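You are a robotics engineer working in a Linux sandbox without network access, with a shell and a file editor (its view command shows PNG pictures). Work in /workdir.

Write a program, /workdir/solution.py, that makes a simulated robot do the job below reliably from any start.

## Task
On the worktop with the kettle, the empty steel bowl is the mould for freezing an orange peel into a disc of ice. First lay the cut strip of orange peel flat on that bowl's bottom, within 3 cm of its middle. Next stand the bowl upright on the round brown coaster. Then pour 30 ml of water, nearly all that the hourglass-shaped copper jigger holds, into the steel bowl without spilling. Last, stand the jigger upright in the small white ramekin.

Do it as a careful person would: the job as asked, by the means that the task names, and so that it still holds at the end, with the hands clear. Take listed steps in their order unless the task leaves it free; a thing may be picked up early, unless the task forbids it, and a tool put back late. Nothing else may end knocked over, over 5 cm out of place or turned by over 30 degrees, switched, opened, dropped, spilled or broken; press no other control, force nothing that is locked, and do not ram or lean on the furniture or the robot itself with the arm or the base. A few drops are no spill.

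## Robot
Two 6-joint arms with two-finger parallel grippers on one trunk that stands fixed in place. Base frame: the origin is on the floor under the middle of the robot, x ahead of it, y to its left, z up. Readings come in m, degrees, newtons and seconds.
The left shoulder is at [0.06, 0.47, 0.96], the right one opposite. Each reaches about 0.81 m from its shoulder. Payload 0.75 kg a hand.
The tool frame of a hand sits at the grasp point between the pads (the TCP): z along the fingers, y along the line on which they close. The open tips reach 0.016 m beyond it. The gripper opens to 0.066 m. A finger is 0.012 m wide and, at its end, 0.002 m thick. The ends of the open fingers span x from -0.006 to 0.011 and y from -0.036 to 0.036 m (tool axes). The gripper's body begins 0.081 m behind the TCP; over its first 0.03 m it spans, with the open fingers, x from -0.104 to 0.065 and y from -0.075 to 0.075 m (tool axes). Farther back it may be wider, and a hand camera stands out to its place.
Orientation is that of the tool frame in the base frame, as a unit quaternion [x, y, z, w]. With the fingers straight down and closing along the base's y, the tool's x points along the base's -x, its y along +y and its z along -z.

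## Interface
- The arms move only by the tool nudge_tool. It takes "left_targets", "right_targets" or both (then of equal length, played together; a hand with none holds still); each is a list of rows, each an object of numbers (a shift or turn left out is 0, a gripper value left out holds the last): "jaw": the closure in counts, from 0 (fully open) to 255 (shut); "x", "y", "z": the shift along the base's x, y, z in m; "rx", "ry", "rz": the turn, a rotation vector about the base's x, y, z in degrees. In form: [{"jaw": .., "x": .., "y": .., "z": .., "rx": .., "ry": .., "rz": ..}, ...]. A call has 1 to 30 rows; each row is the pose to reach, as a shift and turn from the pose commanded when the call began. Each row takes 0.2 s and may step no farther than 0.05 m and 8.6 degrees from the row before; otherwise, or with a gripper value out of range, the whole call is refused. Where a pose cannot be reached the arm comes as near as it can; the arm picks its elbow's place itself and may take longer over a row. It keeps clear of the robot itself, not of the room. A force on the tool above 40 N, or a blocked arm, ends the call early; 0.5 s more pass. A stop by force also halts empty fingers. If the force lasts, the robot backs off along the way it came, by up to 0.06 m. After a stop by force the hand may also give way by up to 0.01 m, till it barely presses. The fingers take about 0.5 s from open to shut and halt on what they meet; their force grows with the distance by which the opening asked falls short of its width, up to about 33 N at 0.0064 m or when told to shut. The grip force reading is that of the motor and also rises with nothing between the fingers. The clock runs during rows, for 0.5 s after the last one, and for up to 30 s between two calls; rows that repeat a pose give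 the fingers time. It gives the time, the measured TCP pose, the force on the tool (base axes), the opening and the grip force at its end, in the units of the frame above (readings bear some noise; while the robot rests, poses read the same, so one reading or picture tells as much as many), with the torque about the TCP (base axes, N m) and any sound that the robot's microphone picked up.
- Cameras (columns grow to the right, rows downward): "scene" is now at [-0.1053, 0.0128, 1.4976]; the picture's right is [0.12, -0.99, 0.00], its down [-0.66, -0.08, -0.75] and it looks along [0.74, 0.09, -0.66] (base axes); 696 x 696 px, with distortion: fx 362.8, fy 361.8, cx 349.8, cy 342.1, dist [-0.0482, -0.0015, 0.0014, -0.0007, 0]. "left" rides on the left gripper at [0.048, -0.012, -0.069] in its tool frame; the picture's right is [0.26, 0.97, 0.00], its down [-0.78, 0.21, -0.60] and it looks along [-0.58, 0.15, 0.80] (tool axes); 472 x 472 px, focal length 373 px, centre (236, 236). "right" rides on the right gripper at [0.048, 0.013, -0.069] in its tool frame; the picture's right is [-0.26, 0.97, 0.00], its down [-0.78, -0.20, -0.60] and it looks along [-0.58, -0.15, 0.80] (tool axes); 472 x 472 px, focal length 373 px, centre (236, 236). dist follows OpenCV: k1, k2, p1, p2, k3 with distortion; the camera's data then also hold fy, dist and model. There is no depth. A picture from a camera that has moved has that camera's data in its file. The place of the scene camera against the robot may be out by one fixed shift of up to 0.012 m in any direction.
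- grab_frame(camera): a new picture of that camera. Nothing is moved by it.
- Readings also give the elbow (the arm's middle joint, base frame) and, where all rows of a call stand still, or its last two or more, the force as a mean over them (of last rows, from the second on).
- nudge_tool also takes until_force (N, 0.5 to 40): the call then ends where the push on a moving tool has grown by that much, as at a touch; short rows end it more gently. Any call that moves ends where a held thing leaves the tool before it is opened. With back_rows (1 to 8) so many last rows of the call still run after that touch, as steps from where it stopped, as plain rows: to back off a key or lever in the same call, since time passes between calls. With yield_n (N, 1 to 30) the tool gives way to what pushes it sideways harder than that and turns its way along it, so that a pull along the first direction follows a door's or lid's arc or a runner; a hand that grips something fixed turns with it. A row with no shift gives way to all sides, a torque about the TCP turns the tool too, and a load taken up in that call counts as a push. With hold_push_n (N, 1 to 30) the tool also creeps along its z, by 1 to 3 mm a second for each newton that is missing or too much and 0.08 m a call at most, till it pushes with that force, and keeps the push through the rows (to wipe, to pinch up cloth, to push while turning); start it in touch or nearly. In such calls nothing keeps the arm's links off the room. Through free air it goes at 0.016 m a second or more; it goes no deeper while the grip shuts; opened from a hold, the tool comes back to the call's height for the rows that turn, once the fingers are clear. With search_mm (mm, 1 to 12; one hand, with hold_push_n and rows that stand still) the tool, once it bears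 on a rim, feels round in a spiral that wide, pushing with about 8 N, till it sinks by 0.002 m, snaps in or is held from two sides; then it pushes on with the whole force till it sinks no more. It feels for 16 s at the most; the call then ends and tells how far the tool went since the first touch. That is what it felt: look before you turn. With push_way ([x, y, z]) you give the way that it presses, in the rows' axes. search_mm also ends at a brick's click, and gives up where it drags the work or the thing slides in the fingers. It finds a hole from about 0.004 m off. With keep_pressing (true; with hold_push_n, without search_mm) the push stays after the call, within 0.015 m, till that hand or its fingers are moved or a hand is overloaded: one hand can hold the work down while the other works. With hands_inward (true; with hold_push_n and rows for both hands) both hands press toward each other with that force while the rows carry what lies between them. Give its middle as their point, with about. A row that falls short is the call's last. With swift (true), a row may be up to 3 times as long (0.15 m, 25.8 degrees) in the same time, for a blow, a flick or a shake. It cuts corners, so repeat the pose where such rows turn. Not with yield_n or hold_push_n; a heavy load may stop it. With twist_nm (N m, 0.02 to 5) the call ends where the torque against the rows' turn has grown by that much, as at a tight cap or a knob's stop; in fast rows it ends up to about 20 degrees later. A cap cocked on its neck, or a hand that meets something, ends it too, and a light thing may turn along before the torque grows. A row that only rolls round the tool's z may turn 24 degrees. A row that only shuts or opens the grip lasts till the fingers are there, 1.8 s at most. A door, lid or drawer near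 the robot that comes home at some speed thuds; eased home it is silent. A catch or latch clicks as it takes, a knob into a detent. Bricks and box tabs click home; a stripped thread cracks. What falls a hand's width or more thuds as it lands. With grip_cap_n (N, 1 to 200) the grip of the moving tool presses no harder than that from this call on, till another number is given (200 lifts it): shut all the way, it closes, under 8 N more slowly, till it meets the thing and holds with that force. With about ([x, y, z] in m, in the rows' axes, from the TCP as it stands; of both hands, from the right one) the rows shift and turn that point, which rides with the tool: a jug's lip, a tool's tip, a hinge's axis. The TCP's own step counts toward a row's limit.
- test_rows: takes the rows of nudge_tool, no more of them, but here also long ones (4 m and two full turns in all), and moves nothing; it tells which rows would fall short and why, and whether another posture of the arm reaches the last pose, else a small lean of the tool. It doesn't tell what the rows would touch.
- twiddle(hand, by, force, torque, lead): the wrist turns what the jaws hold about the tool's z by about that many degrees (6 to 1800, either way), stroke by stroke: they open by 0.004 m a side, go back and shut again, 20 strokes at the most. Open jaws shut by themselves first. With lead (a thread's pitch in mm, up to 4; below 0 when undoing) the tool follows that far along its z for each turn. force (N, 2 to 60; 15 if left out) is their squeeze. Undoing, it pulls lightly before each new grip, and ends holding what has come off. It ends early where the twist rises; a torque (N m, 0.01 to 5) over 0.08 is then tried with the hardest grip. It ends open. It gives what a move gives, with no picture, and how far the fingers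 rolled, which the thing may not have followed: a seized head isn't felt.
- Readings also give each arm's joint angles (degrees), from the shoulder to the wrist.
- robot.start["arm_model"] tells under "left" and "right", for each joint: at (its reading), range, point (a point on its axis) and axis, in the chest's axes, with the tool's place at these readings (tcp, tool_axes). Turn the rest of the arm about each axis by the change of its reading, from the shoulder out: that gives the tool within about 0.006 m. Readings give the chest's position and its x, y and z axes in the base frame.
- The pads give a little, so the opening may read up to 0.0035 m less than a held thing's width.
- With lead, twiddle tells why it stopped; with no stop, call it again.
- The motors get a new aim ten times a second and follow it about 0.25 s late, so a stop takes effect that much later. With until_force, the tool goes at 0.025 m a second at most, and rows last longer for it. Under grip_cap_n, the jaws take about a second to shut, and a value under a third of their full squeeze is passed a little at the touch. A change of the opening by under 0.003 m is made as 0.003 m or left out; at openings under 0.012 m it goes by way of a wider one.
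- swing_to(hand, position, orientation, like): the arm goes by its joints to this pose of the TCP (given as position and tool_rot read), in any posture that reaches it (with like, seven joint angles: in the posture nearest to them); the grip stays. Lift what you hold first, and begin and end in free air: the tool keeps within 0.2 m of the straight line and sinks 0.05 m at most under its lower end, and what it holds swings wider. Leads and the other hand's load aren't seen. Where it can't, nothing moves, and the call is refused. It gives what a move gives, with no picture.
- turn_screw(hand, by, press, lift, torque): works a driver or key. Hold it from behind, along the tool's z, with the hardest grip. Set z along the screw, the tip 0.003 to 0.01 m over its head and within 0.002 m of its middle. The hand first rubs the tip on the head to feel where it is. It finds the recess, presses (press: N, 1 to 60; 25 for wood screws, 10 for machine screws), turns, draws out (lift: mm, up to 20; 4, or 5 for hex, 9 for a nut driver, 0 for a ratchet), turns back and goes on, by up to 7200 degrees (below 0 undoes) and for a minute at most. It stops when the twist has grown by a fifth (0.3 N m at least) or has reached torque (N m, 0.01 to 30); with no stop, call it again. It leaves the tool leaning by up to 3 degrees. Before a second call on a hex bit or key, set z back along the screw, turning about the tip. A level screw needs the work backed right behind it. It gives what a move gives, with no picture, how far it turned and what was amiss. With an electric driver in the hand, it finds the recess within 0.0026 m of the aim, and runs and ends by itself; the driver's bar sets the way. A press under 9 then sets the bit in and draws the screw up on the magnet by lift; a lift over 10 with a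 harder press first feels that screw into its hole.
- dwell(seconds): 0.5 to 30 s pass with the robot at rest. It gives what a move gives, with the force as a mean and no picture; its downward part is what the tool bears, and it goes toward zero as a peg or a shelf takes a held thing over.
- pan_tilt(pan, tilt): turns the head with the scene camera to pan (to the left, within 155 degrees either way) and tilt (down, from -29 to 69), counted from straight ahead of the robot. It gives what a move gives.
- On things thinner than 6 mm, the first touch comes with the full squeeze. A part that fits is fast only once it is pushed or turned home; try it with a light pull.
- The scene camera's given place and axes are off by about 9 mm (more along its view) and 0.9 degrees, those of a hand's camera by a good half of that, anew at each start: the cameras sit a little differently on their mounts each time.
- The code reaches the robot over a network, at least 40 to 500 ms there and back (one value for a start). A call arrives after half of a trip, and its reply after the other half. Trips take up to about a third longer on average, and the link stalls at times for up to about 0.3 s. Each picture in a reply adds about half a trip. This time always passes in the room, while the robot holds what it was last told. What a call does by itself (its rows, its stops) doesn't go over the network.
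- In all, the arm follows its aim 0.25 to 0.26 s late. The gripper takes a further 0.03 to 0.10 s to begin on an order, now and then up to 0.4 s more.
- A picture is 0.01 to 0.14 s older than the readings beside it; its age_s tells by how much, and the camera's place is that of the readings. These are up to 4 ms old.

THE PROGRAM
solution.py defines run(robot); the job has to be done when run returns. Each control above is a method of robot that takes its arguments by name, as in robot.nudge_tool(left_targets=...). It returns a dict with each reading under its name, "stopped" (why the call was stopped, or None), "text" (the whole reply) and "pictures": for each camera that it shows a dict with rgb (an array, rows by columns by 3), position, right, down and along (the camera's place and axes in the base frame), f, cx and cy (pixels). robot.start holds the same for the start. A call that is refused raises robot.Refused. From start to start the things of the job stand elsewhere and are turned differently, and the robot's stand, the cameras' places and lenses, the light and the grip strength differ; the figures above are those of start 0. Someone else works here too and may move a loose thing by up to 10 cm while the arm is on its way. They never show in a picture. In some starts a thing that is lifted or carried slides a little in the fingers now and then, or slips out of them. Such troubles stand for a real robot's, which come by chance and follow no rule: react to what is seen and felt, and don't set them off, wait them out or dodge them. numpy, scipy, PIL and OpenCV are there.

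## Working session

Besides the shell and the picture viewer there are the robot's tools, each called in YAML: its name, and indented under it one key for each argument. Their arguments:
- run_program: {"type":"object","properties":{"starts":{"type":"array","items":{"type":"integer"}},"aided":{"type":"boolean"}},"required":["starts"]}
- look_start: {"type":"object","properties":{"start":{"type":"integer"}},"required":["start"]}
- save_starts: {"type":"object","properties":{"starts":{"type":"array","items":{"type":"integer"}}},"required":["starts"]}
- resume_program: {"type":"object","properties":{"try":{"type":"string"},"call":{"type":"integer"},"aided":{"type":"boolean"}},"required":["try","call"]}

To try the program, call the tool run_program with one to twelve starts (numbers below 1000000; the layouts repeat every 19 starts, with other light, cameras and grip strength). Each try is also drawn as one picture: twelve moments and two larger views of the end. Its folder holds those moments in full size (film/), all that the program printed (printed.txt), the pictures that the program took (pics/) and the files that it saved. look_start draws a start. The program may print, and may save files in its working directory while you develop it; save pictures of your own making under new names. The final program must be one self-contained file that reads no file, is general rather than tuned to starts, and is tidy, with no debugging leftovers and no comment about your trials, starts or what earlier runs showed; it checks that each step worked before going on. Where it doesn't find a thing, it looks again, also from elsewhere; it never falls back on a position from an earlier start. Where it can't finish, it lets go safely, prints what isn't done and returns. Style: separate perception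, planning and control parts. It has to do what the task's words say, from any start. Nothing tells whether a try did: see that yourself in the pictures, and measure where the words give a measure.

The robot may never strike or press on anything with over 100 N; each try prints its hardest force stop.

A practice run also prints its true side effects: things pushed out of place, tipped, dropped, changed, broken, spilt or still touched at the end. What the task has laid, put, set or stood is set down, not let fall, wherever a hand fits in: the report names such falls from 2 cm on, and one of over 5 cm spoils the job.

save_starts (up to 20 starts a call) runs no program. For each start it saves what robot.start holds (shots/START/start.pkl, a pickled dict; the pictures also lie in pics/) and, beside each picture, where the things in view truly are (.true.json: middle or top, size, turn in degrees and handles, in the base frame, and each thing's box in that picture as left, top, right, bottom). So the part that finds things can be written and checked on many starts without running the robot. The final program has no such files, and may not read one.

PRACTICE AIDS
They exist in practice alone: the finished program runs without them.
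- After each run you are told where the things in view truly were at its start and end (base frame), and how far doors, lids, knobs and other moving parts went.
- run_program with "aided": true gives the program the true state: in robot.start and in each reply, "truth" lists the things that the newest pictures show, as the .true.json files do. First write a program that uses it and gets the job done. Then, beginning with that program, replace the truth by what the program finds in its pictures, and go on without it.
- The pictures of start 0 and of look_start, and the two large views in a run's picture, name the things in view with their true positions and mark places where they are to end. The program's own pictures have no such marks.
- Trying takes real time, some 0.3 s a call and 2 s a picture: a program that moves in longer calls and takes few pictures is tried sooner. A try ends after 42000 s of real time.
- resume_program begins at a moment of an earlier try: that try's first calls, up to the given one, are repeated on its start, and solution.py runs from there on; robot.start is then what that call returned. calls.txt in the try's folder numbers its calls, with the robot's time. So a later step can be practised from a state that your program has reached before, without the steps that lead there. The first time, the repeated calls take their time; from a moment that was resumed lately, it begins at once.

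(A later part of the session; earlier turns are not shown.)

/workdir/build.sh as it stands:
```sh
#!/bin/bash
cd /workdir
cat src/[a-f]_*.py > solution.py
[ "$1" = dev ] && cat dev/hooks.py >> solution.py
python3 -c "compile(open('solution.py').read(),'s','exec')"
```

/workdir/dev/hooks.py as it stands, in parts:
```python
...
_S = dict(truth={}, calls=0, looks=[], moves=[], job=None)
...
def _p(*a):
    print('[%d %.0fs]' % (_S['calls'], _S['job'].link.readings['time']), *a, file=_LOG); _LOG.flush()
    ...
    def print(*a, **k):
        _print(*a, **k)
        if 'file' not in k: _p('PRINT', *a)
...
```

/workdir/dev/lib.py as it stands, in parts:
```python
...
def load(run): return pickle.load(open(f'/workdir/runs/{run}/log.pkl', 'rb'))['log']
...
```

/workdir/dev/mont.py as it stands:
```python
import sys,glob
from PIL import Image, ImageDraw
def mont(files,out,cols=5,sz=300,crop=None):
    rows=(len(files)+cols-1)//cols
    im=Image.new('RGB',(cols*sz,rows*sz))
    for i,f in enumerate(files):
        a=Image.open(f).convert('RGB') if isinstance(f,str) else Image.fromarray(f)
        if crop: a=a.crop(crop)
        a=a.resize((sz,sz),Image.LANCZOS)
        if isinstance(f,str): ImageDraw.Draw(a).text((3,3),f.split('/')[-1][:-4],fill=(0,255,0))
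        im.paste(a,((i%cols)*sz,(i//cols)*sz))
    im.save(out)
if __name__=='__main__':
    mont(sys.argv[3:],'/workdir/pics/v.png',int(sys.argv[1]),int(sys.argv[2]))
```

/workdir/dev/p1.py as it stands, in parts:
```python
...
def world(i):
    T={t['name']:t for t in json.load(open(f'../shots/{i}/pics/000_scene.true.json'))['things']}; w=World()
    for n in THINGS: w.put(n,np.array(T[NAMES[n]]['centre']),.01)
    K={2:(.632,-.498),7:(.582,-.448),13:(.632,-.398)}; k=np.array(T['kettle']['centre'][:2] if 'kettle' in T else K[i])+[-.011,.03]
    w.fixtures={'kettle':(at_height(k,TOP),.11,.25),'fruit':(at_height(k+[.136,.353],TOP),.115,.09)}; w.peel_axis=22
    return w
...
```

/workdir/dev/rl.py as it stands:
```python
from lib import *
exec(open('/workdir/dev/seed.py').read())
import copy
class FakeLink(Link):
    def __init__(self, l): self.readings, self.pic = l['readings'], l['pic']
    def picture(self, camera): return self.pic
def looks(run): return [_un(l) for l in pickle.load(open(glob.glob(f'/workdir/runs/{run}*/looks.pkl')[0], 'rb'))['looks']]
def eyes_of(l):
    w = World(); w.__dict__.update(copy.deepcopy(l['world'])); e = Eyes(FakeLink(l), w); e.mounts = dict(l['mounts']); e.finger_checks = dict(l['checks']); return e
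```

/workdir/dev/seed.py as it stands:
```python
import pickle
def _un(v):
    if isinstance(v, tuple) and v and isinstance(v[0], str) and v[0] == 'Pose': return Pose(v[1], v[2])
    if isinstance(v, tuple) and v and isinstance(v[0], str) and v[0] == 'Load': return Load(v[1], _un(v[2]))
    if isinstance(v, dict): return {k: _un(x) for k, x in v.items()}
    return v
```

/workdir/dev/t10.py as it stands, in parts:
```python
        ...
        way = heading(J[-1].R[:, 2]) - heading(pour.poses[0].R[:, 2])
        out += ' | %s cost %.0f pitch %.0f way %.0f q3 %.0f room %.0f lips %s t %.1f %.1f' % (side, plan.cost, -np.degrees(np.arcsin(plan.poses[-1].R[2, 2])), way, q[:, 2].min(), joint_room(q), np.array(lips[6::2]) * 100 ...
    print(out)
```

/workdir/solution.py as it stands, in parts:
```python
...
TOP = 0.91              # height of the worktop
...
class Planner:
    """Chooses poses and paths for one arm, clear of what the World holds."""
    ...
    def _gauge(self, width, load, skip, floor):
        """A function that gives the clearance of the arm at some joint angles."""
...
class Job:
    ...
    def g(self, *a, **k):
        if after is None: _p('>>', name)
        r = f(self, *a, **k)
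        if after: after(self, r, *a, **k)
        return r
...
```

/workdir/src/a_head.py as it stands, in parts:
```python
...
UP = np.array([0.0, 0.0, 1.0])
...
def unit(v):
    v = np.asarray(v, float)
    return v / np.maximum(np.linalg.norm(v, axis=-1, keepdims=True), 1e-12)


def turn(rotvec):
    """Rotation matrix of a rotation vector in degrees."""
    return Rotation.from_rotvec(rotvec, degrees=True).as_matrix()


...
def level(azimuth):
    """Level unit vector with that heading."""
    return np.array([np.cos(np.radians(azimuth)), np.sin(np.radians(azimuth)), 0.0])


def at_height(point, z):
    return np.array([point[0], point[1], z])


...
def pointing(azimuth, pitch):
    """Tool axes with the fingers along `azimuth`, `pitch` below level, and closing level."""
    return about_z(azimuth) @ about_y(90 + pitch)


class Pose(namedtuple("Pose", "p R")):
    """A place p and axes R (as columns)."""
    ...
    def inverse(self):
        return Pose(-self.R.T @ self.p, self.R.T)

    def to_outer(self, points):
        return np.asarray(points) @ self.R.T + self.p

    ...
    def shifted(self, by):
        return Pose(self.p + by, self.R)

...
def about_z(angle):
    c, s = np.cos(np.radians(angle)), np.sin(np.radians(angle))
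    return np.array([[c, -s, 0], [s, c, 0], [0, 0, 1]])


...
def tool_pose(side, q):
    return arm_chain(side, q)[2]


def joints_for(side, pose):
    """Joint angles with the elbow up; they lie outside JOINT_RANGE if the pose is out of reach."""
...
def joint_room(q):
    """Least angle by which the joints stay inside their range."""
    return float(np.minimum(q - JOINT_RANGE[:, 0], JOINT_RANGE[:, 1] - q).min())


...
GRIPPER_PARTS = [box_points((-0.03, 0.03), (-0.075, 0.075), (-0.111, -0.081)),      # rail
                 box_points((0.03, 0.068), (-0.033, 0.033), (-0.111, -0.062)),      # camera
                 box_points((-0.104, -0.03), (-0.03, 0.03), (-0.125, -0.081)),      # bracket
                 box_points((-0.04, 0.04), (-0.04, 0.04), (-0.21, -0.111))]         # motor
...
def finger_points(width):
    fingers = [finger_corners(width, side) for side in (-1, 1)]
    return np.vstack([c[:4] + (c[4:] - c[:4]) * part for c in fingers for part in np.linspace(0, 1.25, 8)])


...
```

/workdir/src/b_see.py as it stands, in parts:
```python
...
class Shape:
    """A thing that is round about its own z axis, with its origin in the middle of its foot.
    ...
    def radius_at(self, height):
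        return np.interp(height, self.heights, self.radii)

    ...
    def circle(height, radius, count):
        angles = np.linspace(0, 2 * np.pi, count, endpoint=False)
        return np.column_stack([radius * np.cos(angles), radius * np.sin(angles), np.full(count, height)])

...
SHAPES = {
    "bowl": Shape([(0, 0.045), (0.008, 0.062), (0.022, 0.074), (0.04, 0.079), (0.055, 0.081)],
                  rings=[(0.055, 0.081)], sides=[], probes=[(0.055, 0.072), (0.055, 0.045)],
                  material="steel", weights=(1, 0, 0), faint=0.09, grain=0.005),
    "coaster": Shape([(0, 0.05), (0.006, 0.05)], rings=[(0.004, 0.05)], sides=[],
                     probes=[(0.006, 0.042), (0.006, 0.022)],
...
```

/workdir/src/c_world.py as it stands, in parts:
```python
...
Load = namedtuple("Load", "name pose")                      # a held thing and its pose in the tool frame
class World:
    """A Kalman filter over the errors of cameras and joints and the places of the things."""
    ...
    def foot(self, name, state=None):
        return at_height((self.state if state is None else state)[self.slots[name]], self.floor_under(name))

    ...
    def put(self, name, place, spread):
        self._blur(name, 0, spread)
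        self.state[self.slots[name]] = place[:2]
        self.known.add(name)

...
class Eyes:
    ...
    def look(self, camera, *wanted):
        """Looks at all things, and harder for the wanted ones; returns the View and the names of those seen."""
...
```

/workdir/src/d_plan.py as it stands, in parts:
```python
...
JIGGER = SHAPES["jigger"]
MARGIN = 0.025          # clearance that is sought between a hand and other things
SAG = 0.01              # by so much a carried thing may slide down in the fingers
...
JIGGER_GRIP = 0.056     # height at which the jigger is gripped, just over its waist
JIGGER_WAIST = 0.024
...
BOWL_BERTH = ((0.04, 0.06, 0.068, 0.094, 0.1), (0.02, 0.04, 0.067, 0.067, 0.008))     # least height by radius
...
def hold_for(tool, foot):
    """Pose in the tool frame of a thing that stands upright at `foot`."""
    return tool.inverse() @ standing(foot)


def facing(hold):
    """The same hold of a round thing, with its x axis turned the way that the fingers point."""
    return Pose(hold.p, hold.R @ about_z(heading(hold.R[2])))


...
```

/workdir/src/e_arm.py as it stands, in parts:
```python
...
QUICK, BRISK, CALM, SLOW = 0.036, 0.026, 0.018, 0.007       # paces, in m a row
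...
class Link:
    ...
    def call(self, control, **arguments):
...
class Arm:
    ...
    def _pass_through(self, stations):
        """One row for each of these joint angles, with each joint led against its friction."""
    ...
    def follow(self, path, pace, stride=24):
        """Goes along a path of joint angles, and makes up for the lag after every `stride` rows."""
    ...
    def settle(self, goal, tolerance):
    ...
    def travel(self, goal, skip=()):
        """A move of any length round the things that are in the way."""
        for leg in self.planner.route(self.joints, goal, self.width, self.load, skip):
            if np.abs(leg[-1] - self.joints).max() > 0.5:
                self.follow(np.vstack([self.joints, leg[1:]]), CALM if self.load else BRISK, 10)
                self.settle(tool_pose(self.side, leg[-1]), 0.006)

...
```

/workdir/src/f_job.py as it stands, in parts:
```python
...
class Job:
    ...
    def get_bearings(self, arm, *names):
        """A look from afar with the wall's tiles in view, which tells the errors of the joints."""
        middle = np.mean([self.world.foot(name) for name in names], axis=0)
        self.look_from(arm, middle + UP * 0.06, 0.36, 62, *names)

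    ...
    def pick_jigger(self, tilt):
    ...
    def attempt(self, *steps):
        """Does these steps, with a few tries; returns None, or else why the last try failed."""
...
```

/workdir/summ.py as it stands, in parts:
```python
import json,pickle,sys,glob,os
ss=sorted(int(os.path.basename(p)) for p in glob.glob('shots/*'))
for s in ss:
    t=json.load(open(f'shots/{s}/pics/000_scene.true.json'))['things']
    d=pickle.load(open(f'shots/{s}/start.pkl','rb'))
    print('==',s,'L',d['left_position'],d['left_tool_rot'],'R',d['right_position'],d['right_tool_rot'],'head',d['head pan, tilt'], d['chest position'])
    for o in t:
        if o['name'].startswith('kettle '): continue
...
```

```bash
cd /workdir; cat > dev/x13.py <<'EOF'

def my_course(hold, tilt, way, s, t=0.0, extra=0.0, n=13):
    body = np.vstack(GRIPPER_PARTS + [finger_points(JIGGER_WAIST)] + [hold.to_outer(
        Shape.circle(h, JIGGER.radius_at(h), 12)) for h in np.linspace(0, JIGGER.height, 25)])
    lip, tools, heights = s * level(way) + t * level(way + 90), [], []
    angles = np.linspace(0, tilt, n)
    for angle in angles:
        R = turn(angle * level(way + 90))
        tools.append(Pose(lip - R @ (JIGGER.radius * level(way) + JIGGER.height * UP), R) @ hold.inverse())
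        points = tools[-1].to_outer(body)
        heights.append((np.interp(np.hypot(points[:, 0], points[:, 1]), *BOWL_BERTH) - points[:, 2]).max())
    heights[0] = SHAPES["bowl"].height + MARGIN + SAG + JIGGER.height
    for k in range(1, len(angles)):
        heights[k] = max(heights[k:] + [heights[k - 1] - 0.003 * angles[1]])
    return [tool.shifted(UP * (height + extra)) for tool, height in zip(tools, heights)], np.array(heights) + extra

def run(robot):
    job = _S['job'] = Job(robot)
    P = robot.start['pictures']['scene']; key = min(KEYS, key=lambda k: abs(KEYS[k][0] - P['f']) + abs(KEYS[k][1] - P['cx']))
    V = dict(peel=(0, 0), s=-0.015, t=0.0, secs=4, tilt=78, hold=2, way=-60, extra=0.0, frame=43, after=1.5, turn=None); V.update(VAR[key])
    print('variant', VAR[key])
    job.attempt(job.survey)
    if V['peel'] is None: job.get_bearings(job.arms['left'], 'peel', 'bowl', 'coaster')
    else: job.attempt(job.lay_peel)
    job.attempt(job.stand_bowl)
    arm, left = job.arms['right'], job.arms['left']
    job.water = 37.2
    job.attempt(lambda: job.pick_jigger(78) if not arm.load else None)
    job.eyes.look('scene', 'bowl'); b = job.world.foot('bowl'); hold = facing(arm.load.pose)
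    mount = job.eyes.mounts['left']; R = pointing(-72, 76)
    left.travel(Pose(b + [0.0, 0, 0.02] - R @ mount.to_outer(unit([0, -0.25, 1]) * 0.3), R))
    course, lip = my_course(hold, V['tilt'], V['way'], V['s'], V['t'], V['extra'])
    poses = [Pose(b, about_z(V['frame'])) @ t for t in course]
    _p('lip', lip.round(3), 'room', joint_room(np.array([joints_for('right', p) for p in poses])))
    arm.travel(poses[0])
    job.eyes.look('scene', 'bowl'); poses = [p.shifted(job.world.foot('bowl') - b) for p in poses]
    Q = np.array([joints_for('right', p) for p in poses]); Qup = np.array([joints_for('right', p.shifted(UP * 0.03)) for p in poses])
    def at(Q, angles): return np.column_stack([np.interp(angles, np.linspace(0, V['tilt'], len(Q)), c) for c in Q.T])
    shots = []
    def snap(cam='left'):
        r = job.link.call('grab_frame', camera=cam)
        shots.append((job.link.readings['time'], r['pictures'][cam]['rgb'])); T = {t['name']: t for t in r.get('truth', [])}
        _p('snap', '%.1f' % _time.time(), T.get('orange peel'), T.get('steel cube bowl', {}).get('centre'), T.get('tall copper jigger', {}).get('tilt'))
    snap()
    arm.follow(np.vstack([arm.joints, at(Q, np.linspace(0, 29, 8))]), CALM, 6); arm.settle(tool_pose('right', at(Q, [29])[0]), 0.003)
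    snap()
    rows = int(5 * V['secs'])
    forth = at(Q, [32] + list(np.linspace(37, V['tilt'], rows + 1)) + [V['tilt']] * V['hold'])
    back = np.linspace(V['tilt'], 36, 7)[1:]; w = np.linspace(0.3, 1.5, 6).clip(0, 1)[:, None]
    if V.get('split'):
        arm._pass_through(forth); snap(); arm._pass_through(at(Q, back) * (1 - w) + at(Qup, back) * w)
    else: arm._pass_through(np.vstack([forth, at(Q, back) * (1 - w) + at(Qup, back) * w]))
    t0 = job.link.readings['time']; snap()
    job.link.call('dwell', seconds=V['after']); snap()
    pickle.dump([(t - t0, im) for t, im in shots], open('shots.pkl', 'wb'))
EOF
cat > dev/t14.py <<'EOF'
from rl import *
src=open('/workdir/dev/x13.py').read(); exec(src[:src.index('def run')])
np.set_printoptions(suppress=True, precision=0, linewidth=200)
for pitch in (26,32,38):
  hold=facing(hold_for(Pose(UP*JIGGER_GRIP+0.002*level(0),pointing(0,pitch)),np.zeros(3)))
  for way in (-30,-45,-60,-90):
    for s in (-0.015,-0.045,-0.06,0.03):
        print(pitch,way,s,my_course(hold,78,way,s)[1][6:]*1000)
EOF
cd dev; python3 t14.py; cat lib.py | head -20; grep -h "lip " ../runs/034_start183/dev.txt; grep -h "travel right\|glide right" ../runs/034_start183/dev.txt | tail -8
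```

```text
26 -30 -0.015 [159. 140. 120. 105.  97.  89.  81.]
26 -30 -0.045 [122. 102.  91.  86.  79.  74.  69.]
26 -30 -0.06 [106.  91.  84.  80.  75.  72.  68.]
26 -30 0.03 [142. 141. 137. 128. 115. 103.  89.]
26 -45 -0.015 [157. 138. 118. 105.  97.  89.  81.]
26 -45 -0.045 [121. 108.  92.  86.  79.  74.  68.]
26 -45 -0.06 [106.  90.  84.  80.  75.  71.  68.]
26 -45 0.03 [144. 139. 138. 127. 115. 102.  89.]
26 -60 -0.015 [159. 140. 120. 105.  97.  88.  81.]
26 -60 -0.045 [122. 109.  99.  90.  85.  77.  72.]
26 -60 -0.06 [106.  91.  84.  80.  75.  72.  68.]
26 -60 0.03 [142. 141. 137. 128. 115. 103.  89.]
26 -90 -0.015 [159. 144. 143. 141. 131. 129. 126.]
26 -90 -0.045 [144. 132. 132. 132. 123. 123. 123.]
26 -90 -0.06 [131. 131. 123. 123. 123. 123. 119.]
26 -90 0.03 [150. 144. 143. 141. 138. 135. 130.]
32 -30 -0.015 [159. 140. 120. 104.  96.  89.  81.]
32 -30 -0.045 [122. 103.  91.  86.  79.  74.  69.]
32 -30 -0.06 [106.  91.  84.  80.  75.  72.  68.]
32 -30 0.03 [142. 141. 137. 128. 115. 103.  89.]
32 -45 -0.015 [157. 138. 118. 105.  97.  89.  81.]
32 -45 -0.045 [122. 109.  96.  86.  79.  74.  68.]
32 -45 -0.06 [106.  90.  84.  80.  75.  71.  68.]
32 -45 0.03 [144. 139. 138. 127. 115. 102.  89.]
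32 -60 -0.015 [159. 140. 120. 105.  97.  88.  83.]
32 -60 -0.045 [122. 110.  99.  94.  85.  83.  83.]
32 -60 -0.06 [106.  91.  84.  80.  75.  72.  68.]
32 -60 0.03 [142. 141. 137. 128. 115. 103.  89.]
32 -90 -0.015 [159. 140. 138. 137. 135. 132. 125.]
32 -90 -0.045 [138. 138. 128. 128. 127. 126. 121.]
32 -90 -0.06 [128. 128. 128. 128. 121. 121. 121.]
32 -90 0.03 [143. 141. 138. 137. 135. 132. 128.]
38 -30 -0.015 [159. 140. 120. 104.  96.  89.  80.]
38 -30 -0.045 [123. 103.  91.  86.  79.  74.  69.]
38 -30 -0.06 [106.  91.  84.  80.  75.  72.  68.]
38 -30 0.03 [142. 141. 137. 128. 115. 103.  89.]
38 -45 -0.015 [157. 138. 118. 104.  97.  89.  81.]
38 -45 -0.045 [123. 110.  97.  86.  80.  75.  68.]
38 -45 -0.06 [106.  90.  84.  80.  75.  71.  68.]
38 -45 0.03 [144. 139. 138. 127. 115. 102.  89.]
38 -60 -0.015 [159. 140. 120. 105.  96.  88.  86.]
38 -60 -0.045 [122. 110. 100.  94.  86.  86.  86.]
38 -60 -0.06 [106.  92.  89.  86.  86.  86.  86.]
38 -60 0.03 [142. 141. 137. 128. 115. 103.  89.]
38 -90 -0.015 [159. 140. 132. 132. 131. 129. 126.]
38 -90 -0.045 [132. 132. 132. 124. 124. 124. 123.]
38 -90 -0.06 [130. 124. 124. 124. 124. 122. 120.]
38 -90 0.03 [142. 141. 137. 132. 131. 129. 126.]
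import sys, os, pickle, glob, json, time
for _f in sorted(glob.glob('/workdir/src/[a-f]_*.py')): exec(compile(open(_f).read(), _f, 'exec'))
from mont import mont
NAMES = {'bowl': 'steel cube bowl', 'coaster': 'coaster', 'ramekin': 'ramekin', 'jigger': 'tall copper jigger', 'peel': 'orange peel'}
def load(run): return pickle.load(open(f'/workdir/runs/{run}/log.pkl', 'rb'))['log']
def read_pose(r, k): return Pose(np.array(r[k + '_position']), Rotation.from_quat(r[k + '_tool_rot']).as_matrix())
def draw(im, pic, shape, pose, col=(0, 255, 0), z=1):
    pts, _ = shape.outline(pose.to_inner(pic.camera.p), 0.1 * shape.radius)
    for u in pic.project(pose.to_outer(pts)):
        if np.abs(u).max() < 5000: cv2.circle(im, tuple((((u + .5) * z - .5) * 16).astype(int)), 14, col, -1, cv2.LINE_AA, 4)
[136 179s] lip [-0.008       0.01385641  0.11749197] tilt 73.64009001004841 room 10.378169679934892
[111 146s]    travel right [ 0.335 -0.201  1.08 ] err (3 1 0) q [44. -1. 88. -0. 83.  1.]
[116 155s]    travel right [ 0.312 -0.198  1.006] err (-1 1 1) q [ 67. -16. 137. -76.  40. 101.]
[119 157s]    glide right [ 0.311 -0.199  1.006] err (0 0 -0) 0.3
[121 160s]    glide right [ 0.343 -0.188  0.985] err (1 0 -1) 0.3
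[124 163s]    glide right [ 0.371 -0.178  0.966] err (-0 -1 0) 0.2
[127 165s]    glide right [ 0.37  -0.178  0.966] err (-0 1 -1) 0.2
[131 172s]    glide right [ 0.37  -0.179  0.986] err (-0 -0 0) 0.1
[140 186s]    travel right [0.423 0.092 1.009] err (3 2 3) q [ 62.  33.  71. -45.  23.  52.]
```

save_starts:
  starts: [259,278,297,316,335,354,373,430,449,468,487,506]

```text
shots/259: start.pkl, pics/000_scene.true.json, pics/000_right.true.json, pics/000_left.true.json
shots/278: start.pkl, pics/000_scene.true.json, pics/000_right.true.json, pics/000_left.true.json
shots/297: start.pkl, pics/000_scene.true.json, pics/000_right.true.json, pics/000_left.true.json
shots/316: start.pkl, pics/000_scene.true.json, pics/000_right.true.json, pics/000_left.true.json
shots/335: start.pkl, pics/000_scene.true.json, pics/000_right.true.json, pics/000_left.true.json
shots/354: start.pkl, pics/000_scene.true.json, pics/000_right.true.json, pics/000_left.true.json
shots/373: start.pkl, pics/000_scene.true.json, pics/000_right.true.json, pics/000_left.true.json
shots/430: start.pkl, pics/000_scene.true.json, pics/000_right.true.json, pics/000_left.true.json
shots/449: start.pkl, pics/000_scene.true.json, pics/000_right.true.json, pics/000_left.true.json
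shots/468: start.pkl, pics/000_scene.true.json, pics/000_right.true.json, pics/000_left.true.json
shots/487: start.pkl, pics/000_scene.true.json, pics/000_right.true.json, pics/000_left.true.json
shots/506: start.pkl, pics/000_scene.true.json, pics/000_right.true.json, pics/000_left.true.json
```

```bash
cd /workdir; cat > dev/mkx.py <<'EOF'
import sys, pickle, subprocess
L12 = [31, 50, 69, 88, 107, 126, 145, 164, 183, 202, 221, 240, 259, 278, 297, 316, 335, 354, 373, 430, 449, 468, 487, 506]
def make(VAR, script='x13.py'):
    KEYS = {}
    for s in VAR:
        P = pickle.load(open('/workdir/shots/%d/start.pkl' % s, 'rb'))['pictures']['scene']; KEYS[s] = (float(P['f']), float(P['cx']))
    subprocess.run('cd /workdir; ./build.sh dev', shell=True)
    open('/workdir/solution.py', 'a').write('\nKEYS = %r\nVAR = %r\n' % (KEYS, VAR) + open('/workdir/dev/' + script).read())
    compile(open('/workdir/solution.py').read(), 's', 'exec'); print(list(VAR))
EOF
cd dev; cat > t15.py <<'EOF'
from rl import *
from rl import _un
src=open('/workdir/dev/x13.py').read(); exec(src[:src.index('def run')])
np.set_printoptions(suppress=True, precision=0, linewidth=200)
L=looks('034_start183'); l=[l for l in L if l['wanted']==('bowl',) and l['world']['loads']['right']][-1]; e=eyes_of(l); w=e.world; b=w.foot('bowl'); hold=facing(w.loads['right'].pose)
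P=Planner(w,'right'); g=P._gauge(JIGGER_WAIST,w.loads['right'],('bowl','jigger'),TOP)
for s,t in ((-0.015,0),(-0.057,0),(0.04,0.02),(0.03,0)):
  for way,frame in ((-60,43),(-50,43),(-50,35)):
    c,h=my_course(hold,78,way,s,t); Q=np.array([joints_for('right',Pose(b,about_z(frame))@p) for p in c])
    print(s,t,way,frame,h[6:]*1000,'room %.0f'%joint_room(Q),'q3',Q[:,2].min().round(),'clear %.3f'%min(g(q) for q in Q), np.abs(np.diff(Q,axis=0)).max(0))
EOF
python3 t15.py
```

```text
Traceback (most recent call last):
  File "/workdir/dev/t15.py", line 5, in <module>
    L=looks('034_start183'); l=[l for l in L if l['wanted']==('bowl',) and l['world']['loads']['right']][-1]; e=eyes_of(l); w=e.world; b=w.foot('bowl'); hold=facing(w.loads['right'].pose)
  File "/workdir/dev/rl.py", line 7, in looks
    def looks(run): return [_un(l) for l in pickle.load(open(glob.glob(f'/workdir/runs/{run}*/looks.pkl')[0], 'rb'))['looks']]
                                                             ~~~~~~~~~~~~~~~~~~~~~~~~~~~~~~~~~~~~~~~~~~~~^^^
IndexError: list index out of range
```

```bash
cd /workdir/dev; python3 - <<'EOF'
s=open('t15.py').read()
a=s.index("L=looks"); b=s.index("for s,t in")
s=s[:a]+'''import json
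T={t['name']:t for t in json.load(open('/workdir/shots/183/pics/000_scene.true.json'))} if isinstance(json.load(open('/workdir/shots/183/pics/000_scene.true.json')),list) else None
print(T and {k:v.get('centre') for k,v in T.items()})
b=at_height(T['coaster']['centre'],TOP+0.006); w=World(); w.put('ramekin',np.array(T['ramekin']['centre']),0.01)
hold=facing(hold_for(Pose(UP*JIGGER_GRIP+0.002*level(0),pointing(0,32)),np.zeros(3)))
P=Planner(w,'right'); g=P._gauge(JIGGER_WAIST,Load('jigger',hold),('bowl','jigger'),TOP)
'''+s[b:]
open('t15.py','w').write(s)
EOF
python3 t15.py || head -c 600 ../shots/183/pics/000_scene.true.json
```

```text
None
{"time_s": 0.0, "things": [{"name": "orange peel", "centre": [0.38, 0.13, 0.914], "corners": [[0.41, 0.13, 0.915], [0.405, 0.151, 0.918], [0.348, 0.135, 0.916], [0.366, 0.106, 0.917]], "top_z": 0.919, "box": [308, 390, 332, 420]}, {"name": "steel cube bowl", "centre": [0.509, 0.331, 0.938], "size": [0.164, 0.16, 0.055], "yaw": 123.0, "tilt": 0, "foot_top_z": [0.91, 0.965], "box": [203, 319, 278, 376]}, {"name": "coaster", "centre": [0.45, 0.088, 0.913], "size": [0.1, 0.1, 0.006], "yaw": 53.0, "tilt": 0, "foot_top_z": [0.91, 0.916], "box": [321, 366, 367, 400]}, {"name": "tall copper jigger", "Traceback (most recent call last):
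  File "/workdir/dev/t15.py", line 8, in <module>
    b=at_height(T['coaster']['centre'],TOP+0.006); w=World(); w.put('ramekin',np.array(T['ramekin']['centre']),0.01)
                ~^^^^^^^^^^^
TypeError: 'NoneType' object is not subscriptable
```

```bash
cd /workdir/dev; sed -i "s|^T={.*|T={t['name']:t for t in json.load(open('/workdir/shots/183/pics/000_scene.true.json'))['things']}|" t15.py; python3 t15.py
```

```text
{'orange peel': [0.38, 0.13, 0.914], 'steel cube bowl': [0.509, 0.331, 0.938], 'coaster': [0.45, 0.088, 0.913], 'tall copper jigger': [0.367, -0.17, 0.971], 'ramekin': [0.573, -0.107, 0.933], 'kettle switch': [0.549, -0.453, 0.948], 'kettle lid': [0.623, -0.371, 1.125], 'kettle': [0.632, -0.398, 1.024], 'kettle base': [0.621, -0.368, 0.921]}
-0.015 0 -60 43 [159. 140. 120. 105.  97.  88.  83.] room 21 q3 53.0 clear 0.050 [1. 2. 2. 9. 3. 3.]
-0.015 0 -50 43 [159. 139. 120. 105.  97.  89.  81.] room 5 q3 33.0 clear 0.050 [1. 4. 5. 9. 5. 3.]
-0.015 0 -50 35 [159. 139. 120. 105.  97.  89.  81.] room 12 q3 40.0 clear 0.050 [1. 2. 3. 8. 4. 3.]
-0.057 0 -60 43 [109.  96.  89.  81.  81.  74.  69.] room 21 q3 62.0 clear 0.020 [1. 1. 2. 9. 4. 4.]
-0.057 0 -50 43 [106.  90.  86.  80.  76.  72.  68.] room 22 q3 51.0 clear 0.014 [ 1.  2.  3. 10.  5.  4.]
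-0.057 0 -50 35 [106.  90.  86.  80.  76.  72.  68.] room 24 q3 52.0 clear 0.014 [2. 2. 2. 8. 3. 3.]
0.04 0.02 -60 43 [142. 137. 131. 127. 115. 103.  89.] room -17 q3 11.0 clear 0.041 [1. 5. 6. 7. 5. 4.]
0.04 0.02 -50 43 [143. 138. 134. 127. 115. 102.  89.] room -17 q3 11.0 clear 0.041 [ 1.  8. 18.  7. 13.  4.]
0.04 0.02 -50 35 [143. 138. 134. 127. 115. 102.  89.] room -17 q3 11.0 clear 0.041 [ 1.  6. 14.  7. 10.  2.]
0.03 0 -60 43 [142. 141. 137. 128. 115. 103.  89.] room 12 q3 40.0 clear 0.045 [1. 2. 3. 8. 4. 2.]
0.03 0 -50 43 [145. 141. 138. 127. 115. 102.  89.] room -17 q3 11.0 clear 0.045 [ 1.  6. 11.  8.  8.  4.]
0.03 0 -50 35 [145. 141. 138. 127. 115. 102.  89.] room -17 q3 11.0 clear 0.045 [ 1.  6. 10.  8.  6.  4.]
```

```bash
cd /workdir/dev; python3 - <<'EOF'
from mkx import *
Vs=[dict(peel=None), dict(secs=1.4,hold=3), dict(s=-0.057), dict(s=-0.06,secs=1.4,hold=3), dict(s=0.03), dict()]
make({s:Vs[i%6] for i,s in enumerate(L12)})
EOF
```

```text
[31, 50, 69, 88, 107, 126, 145, 164, 183, 202, 221, 240, 259, 278, 297, 316, 335, 354, 373, 430, 449, 468, 487, 506]
```

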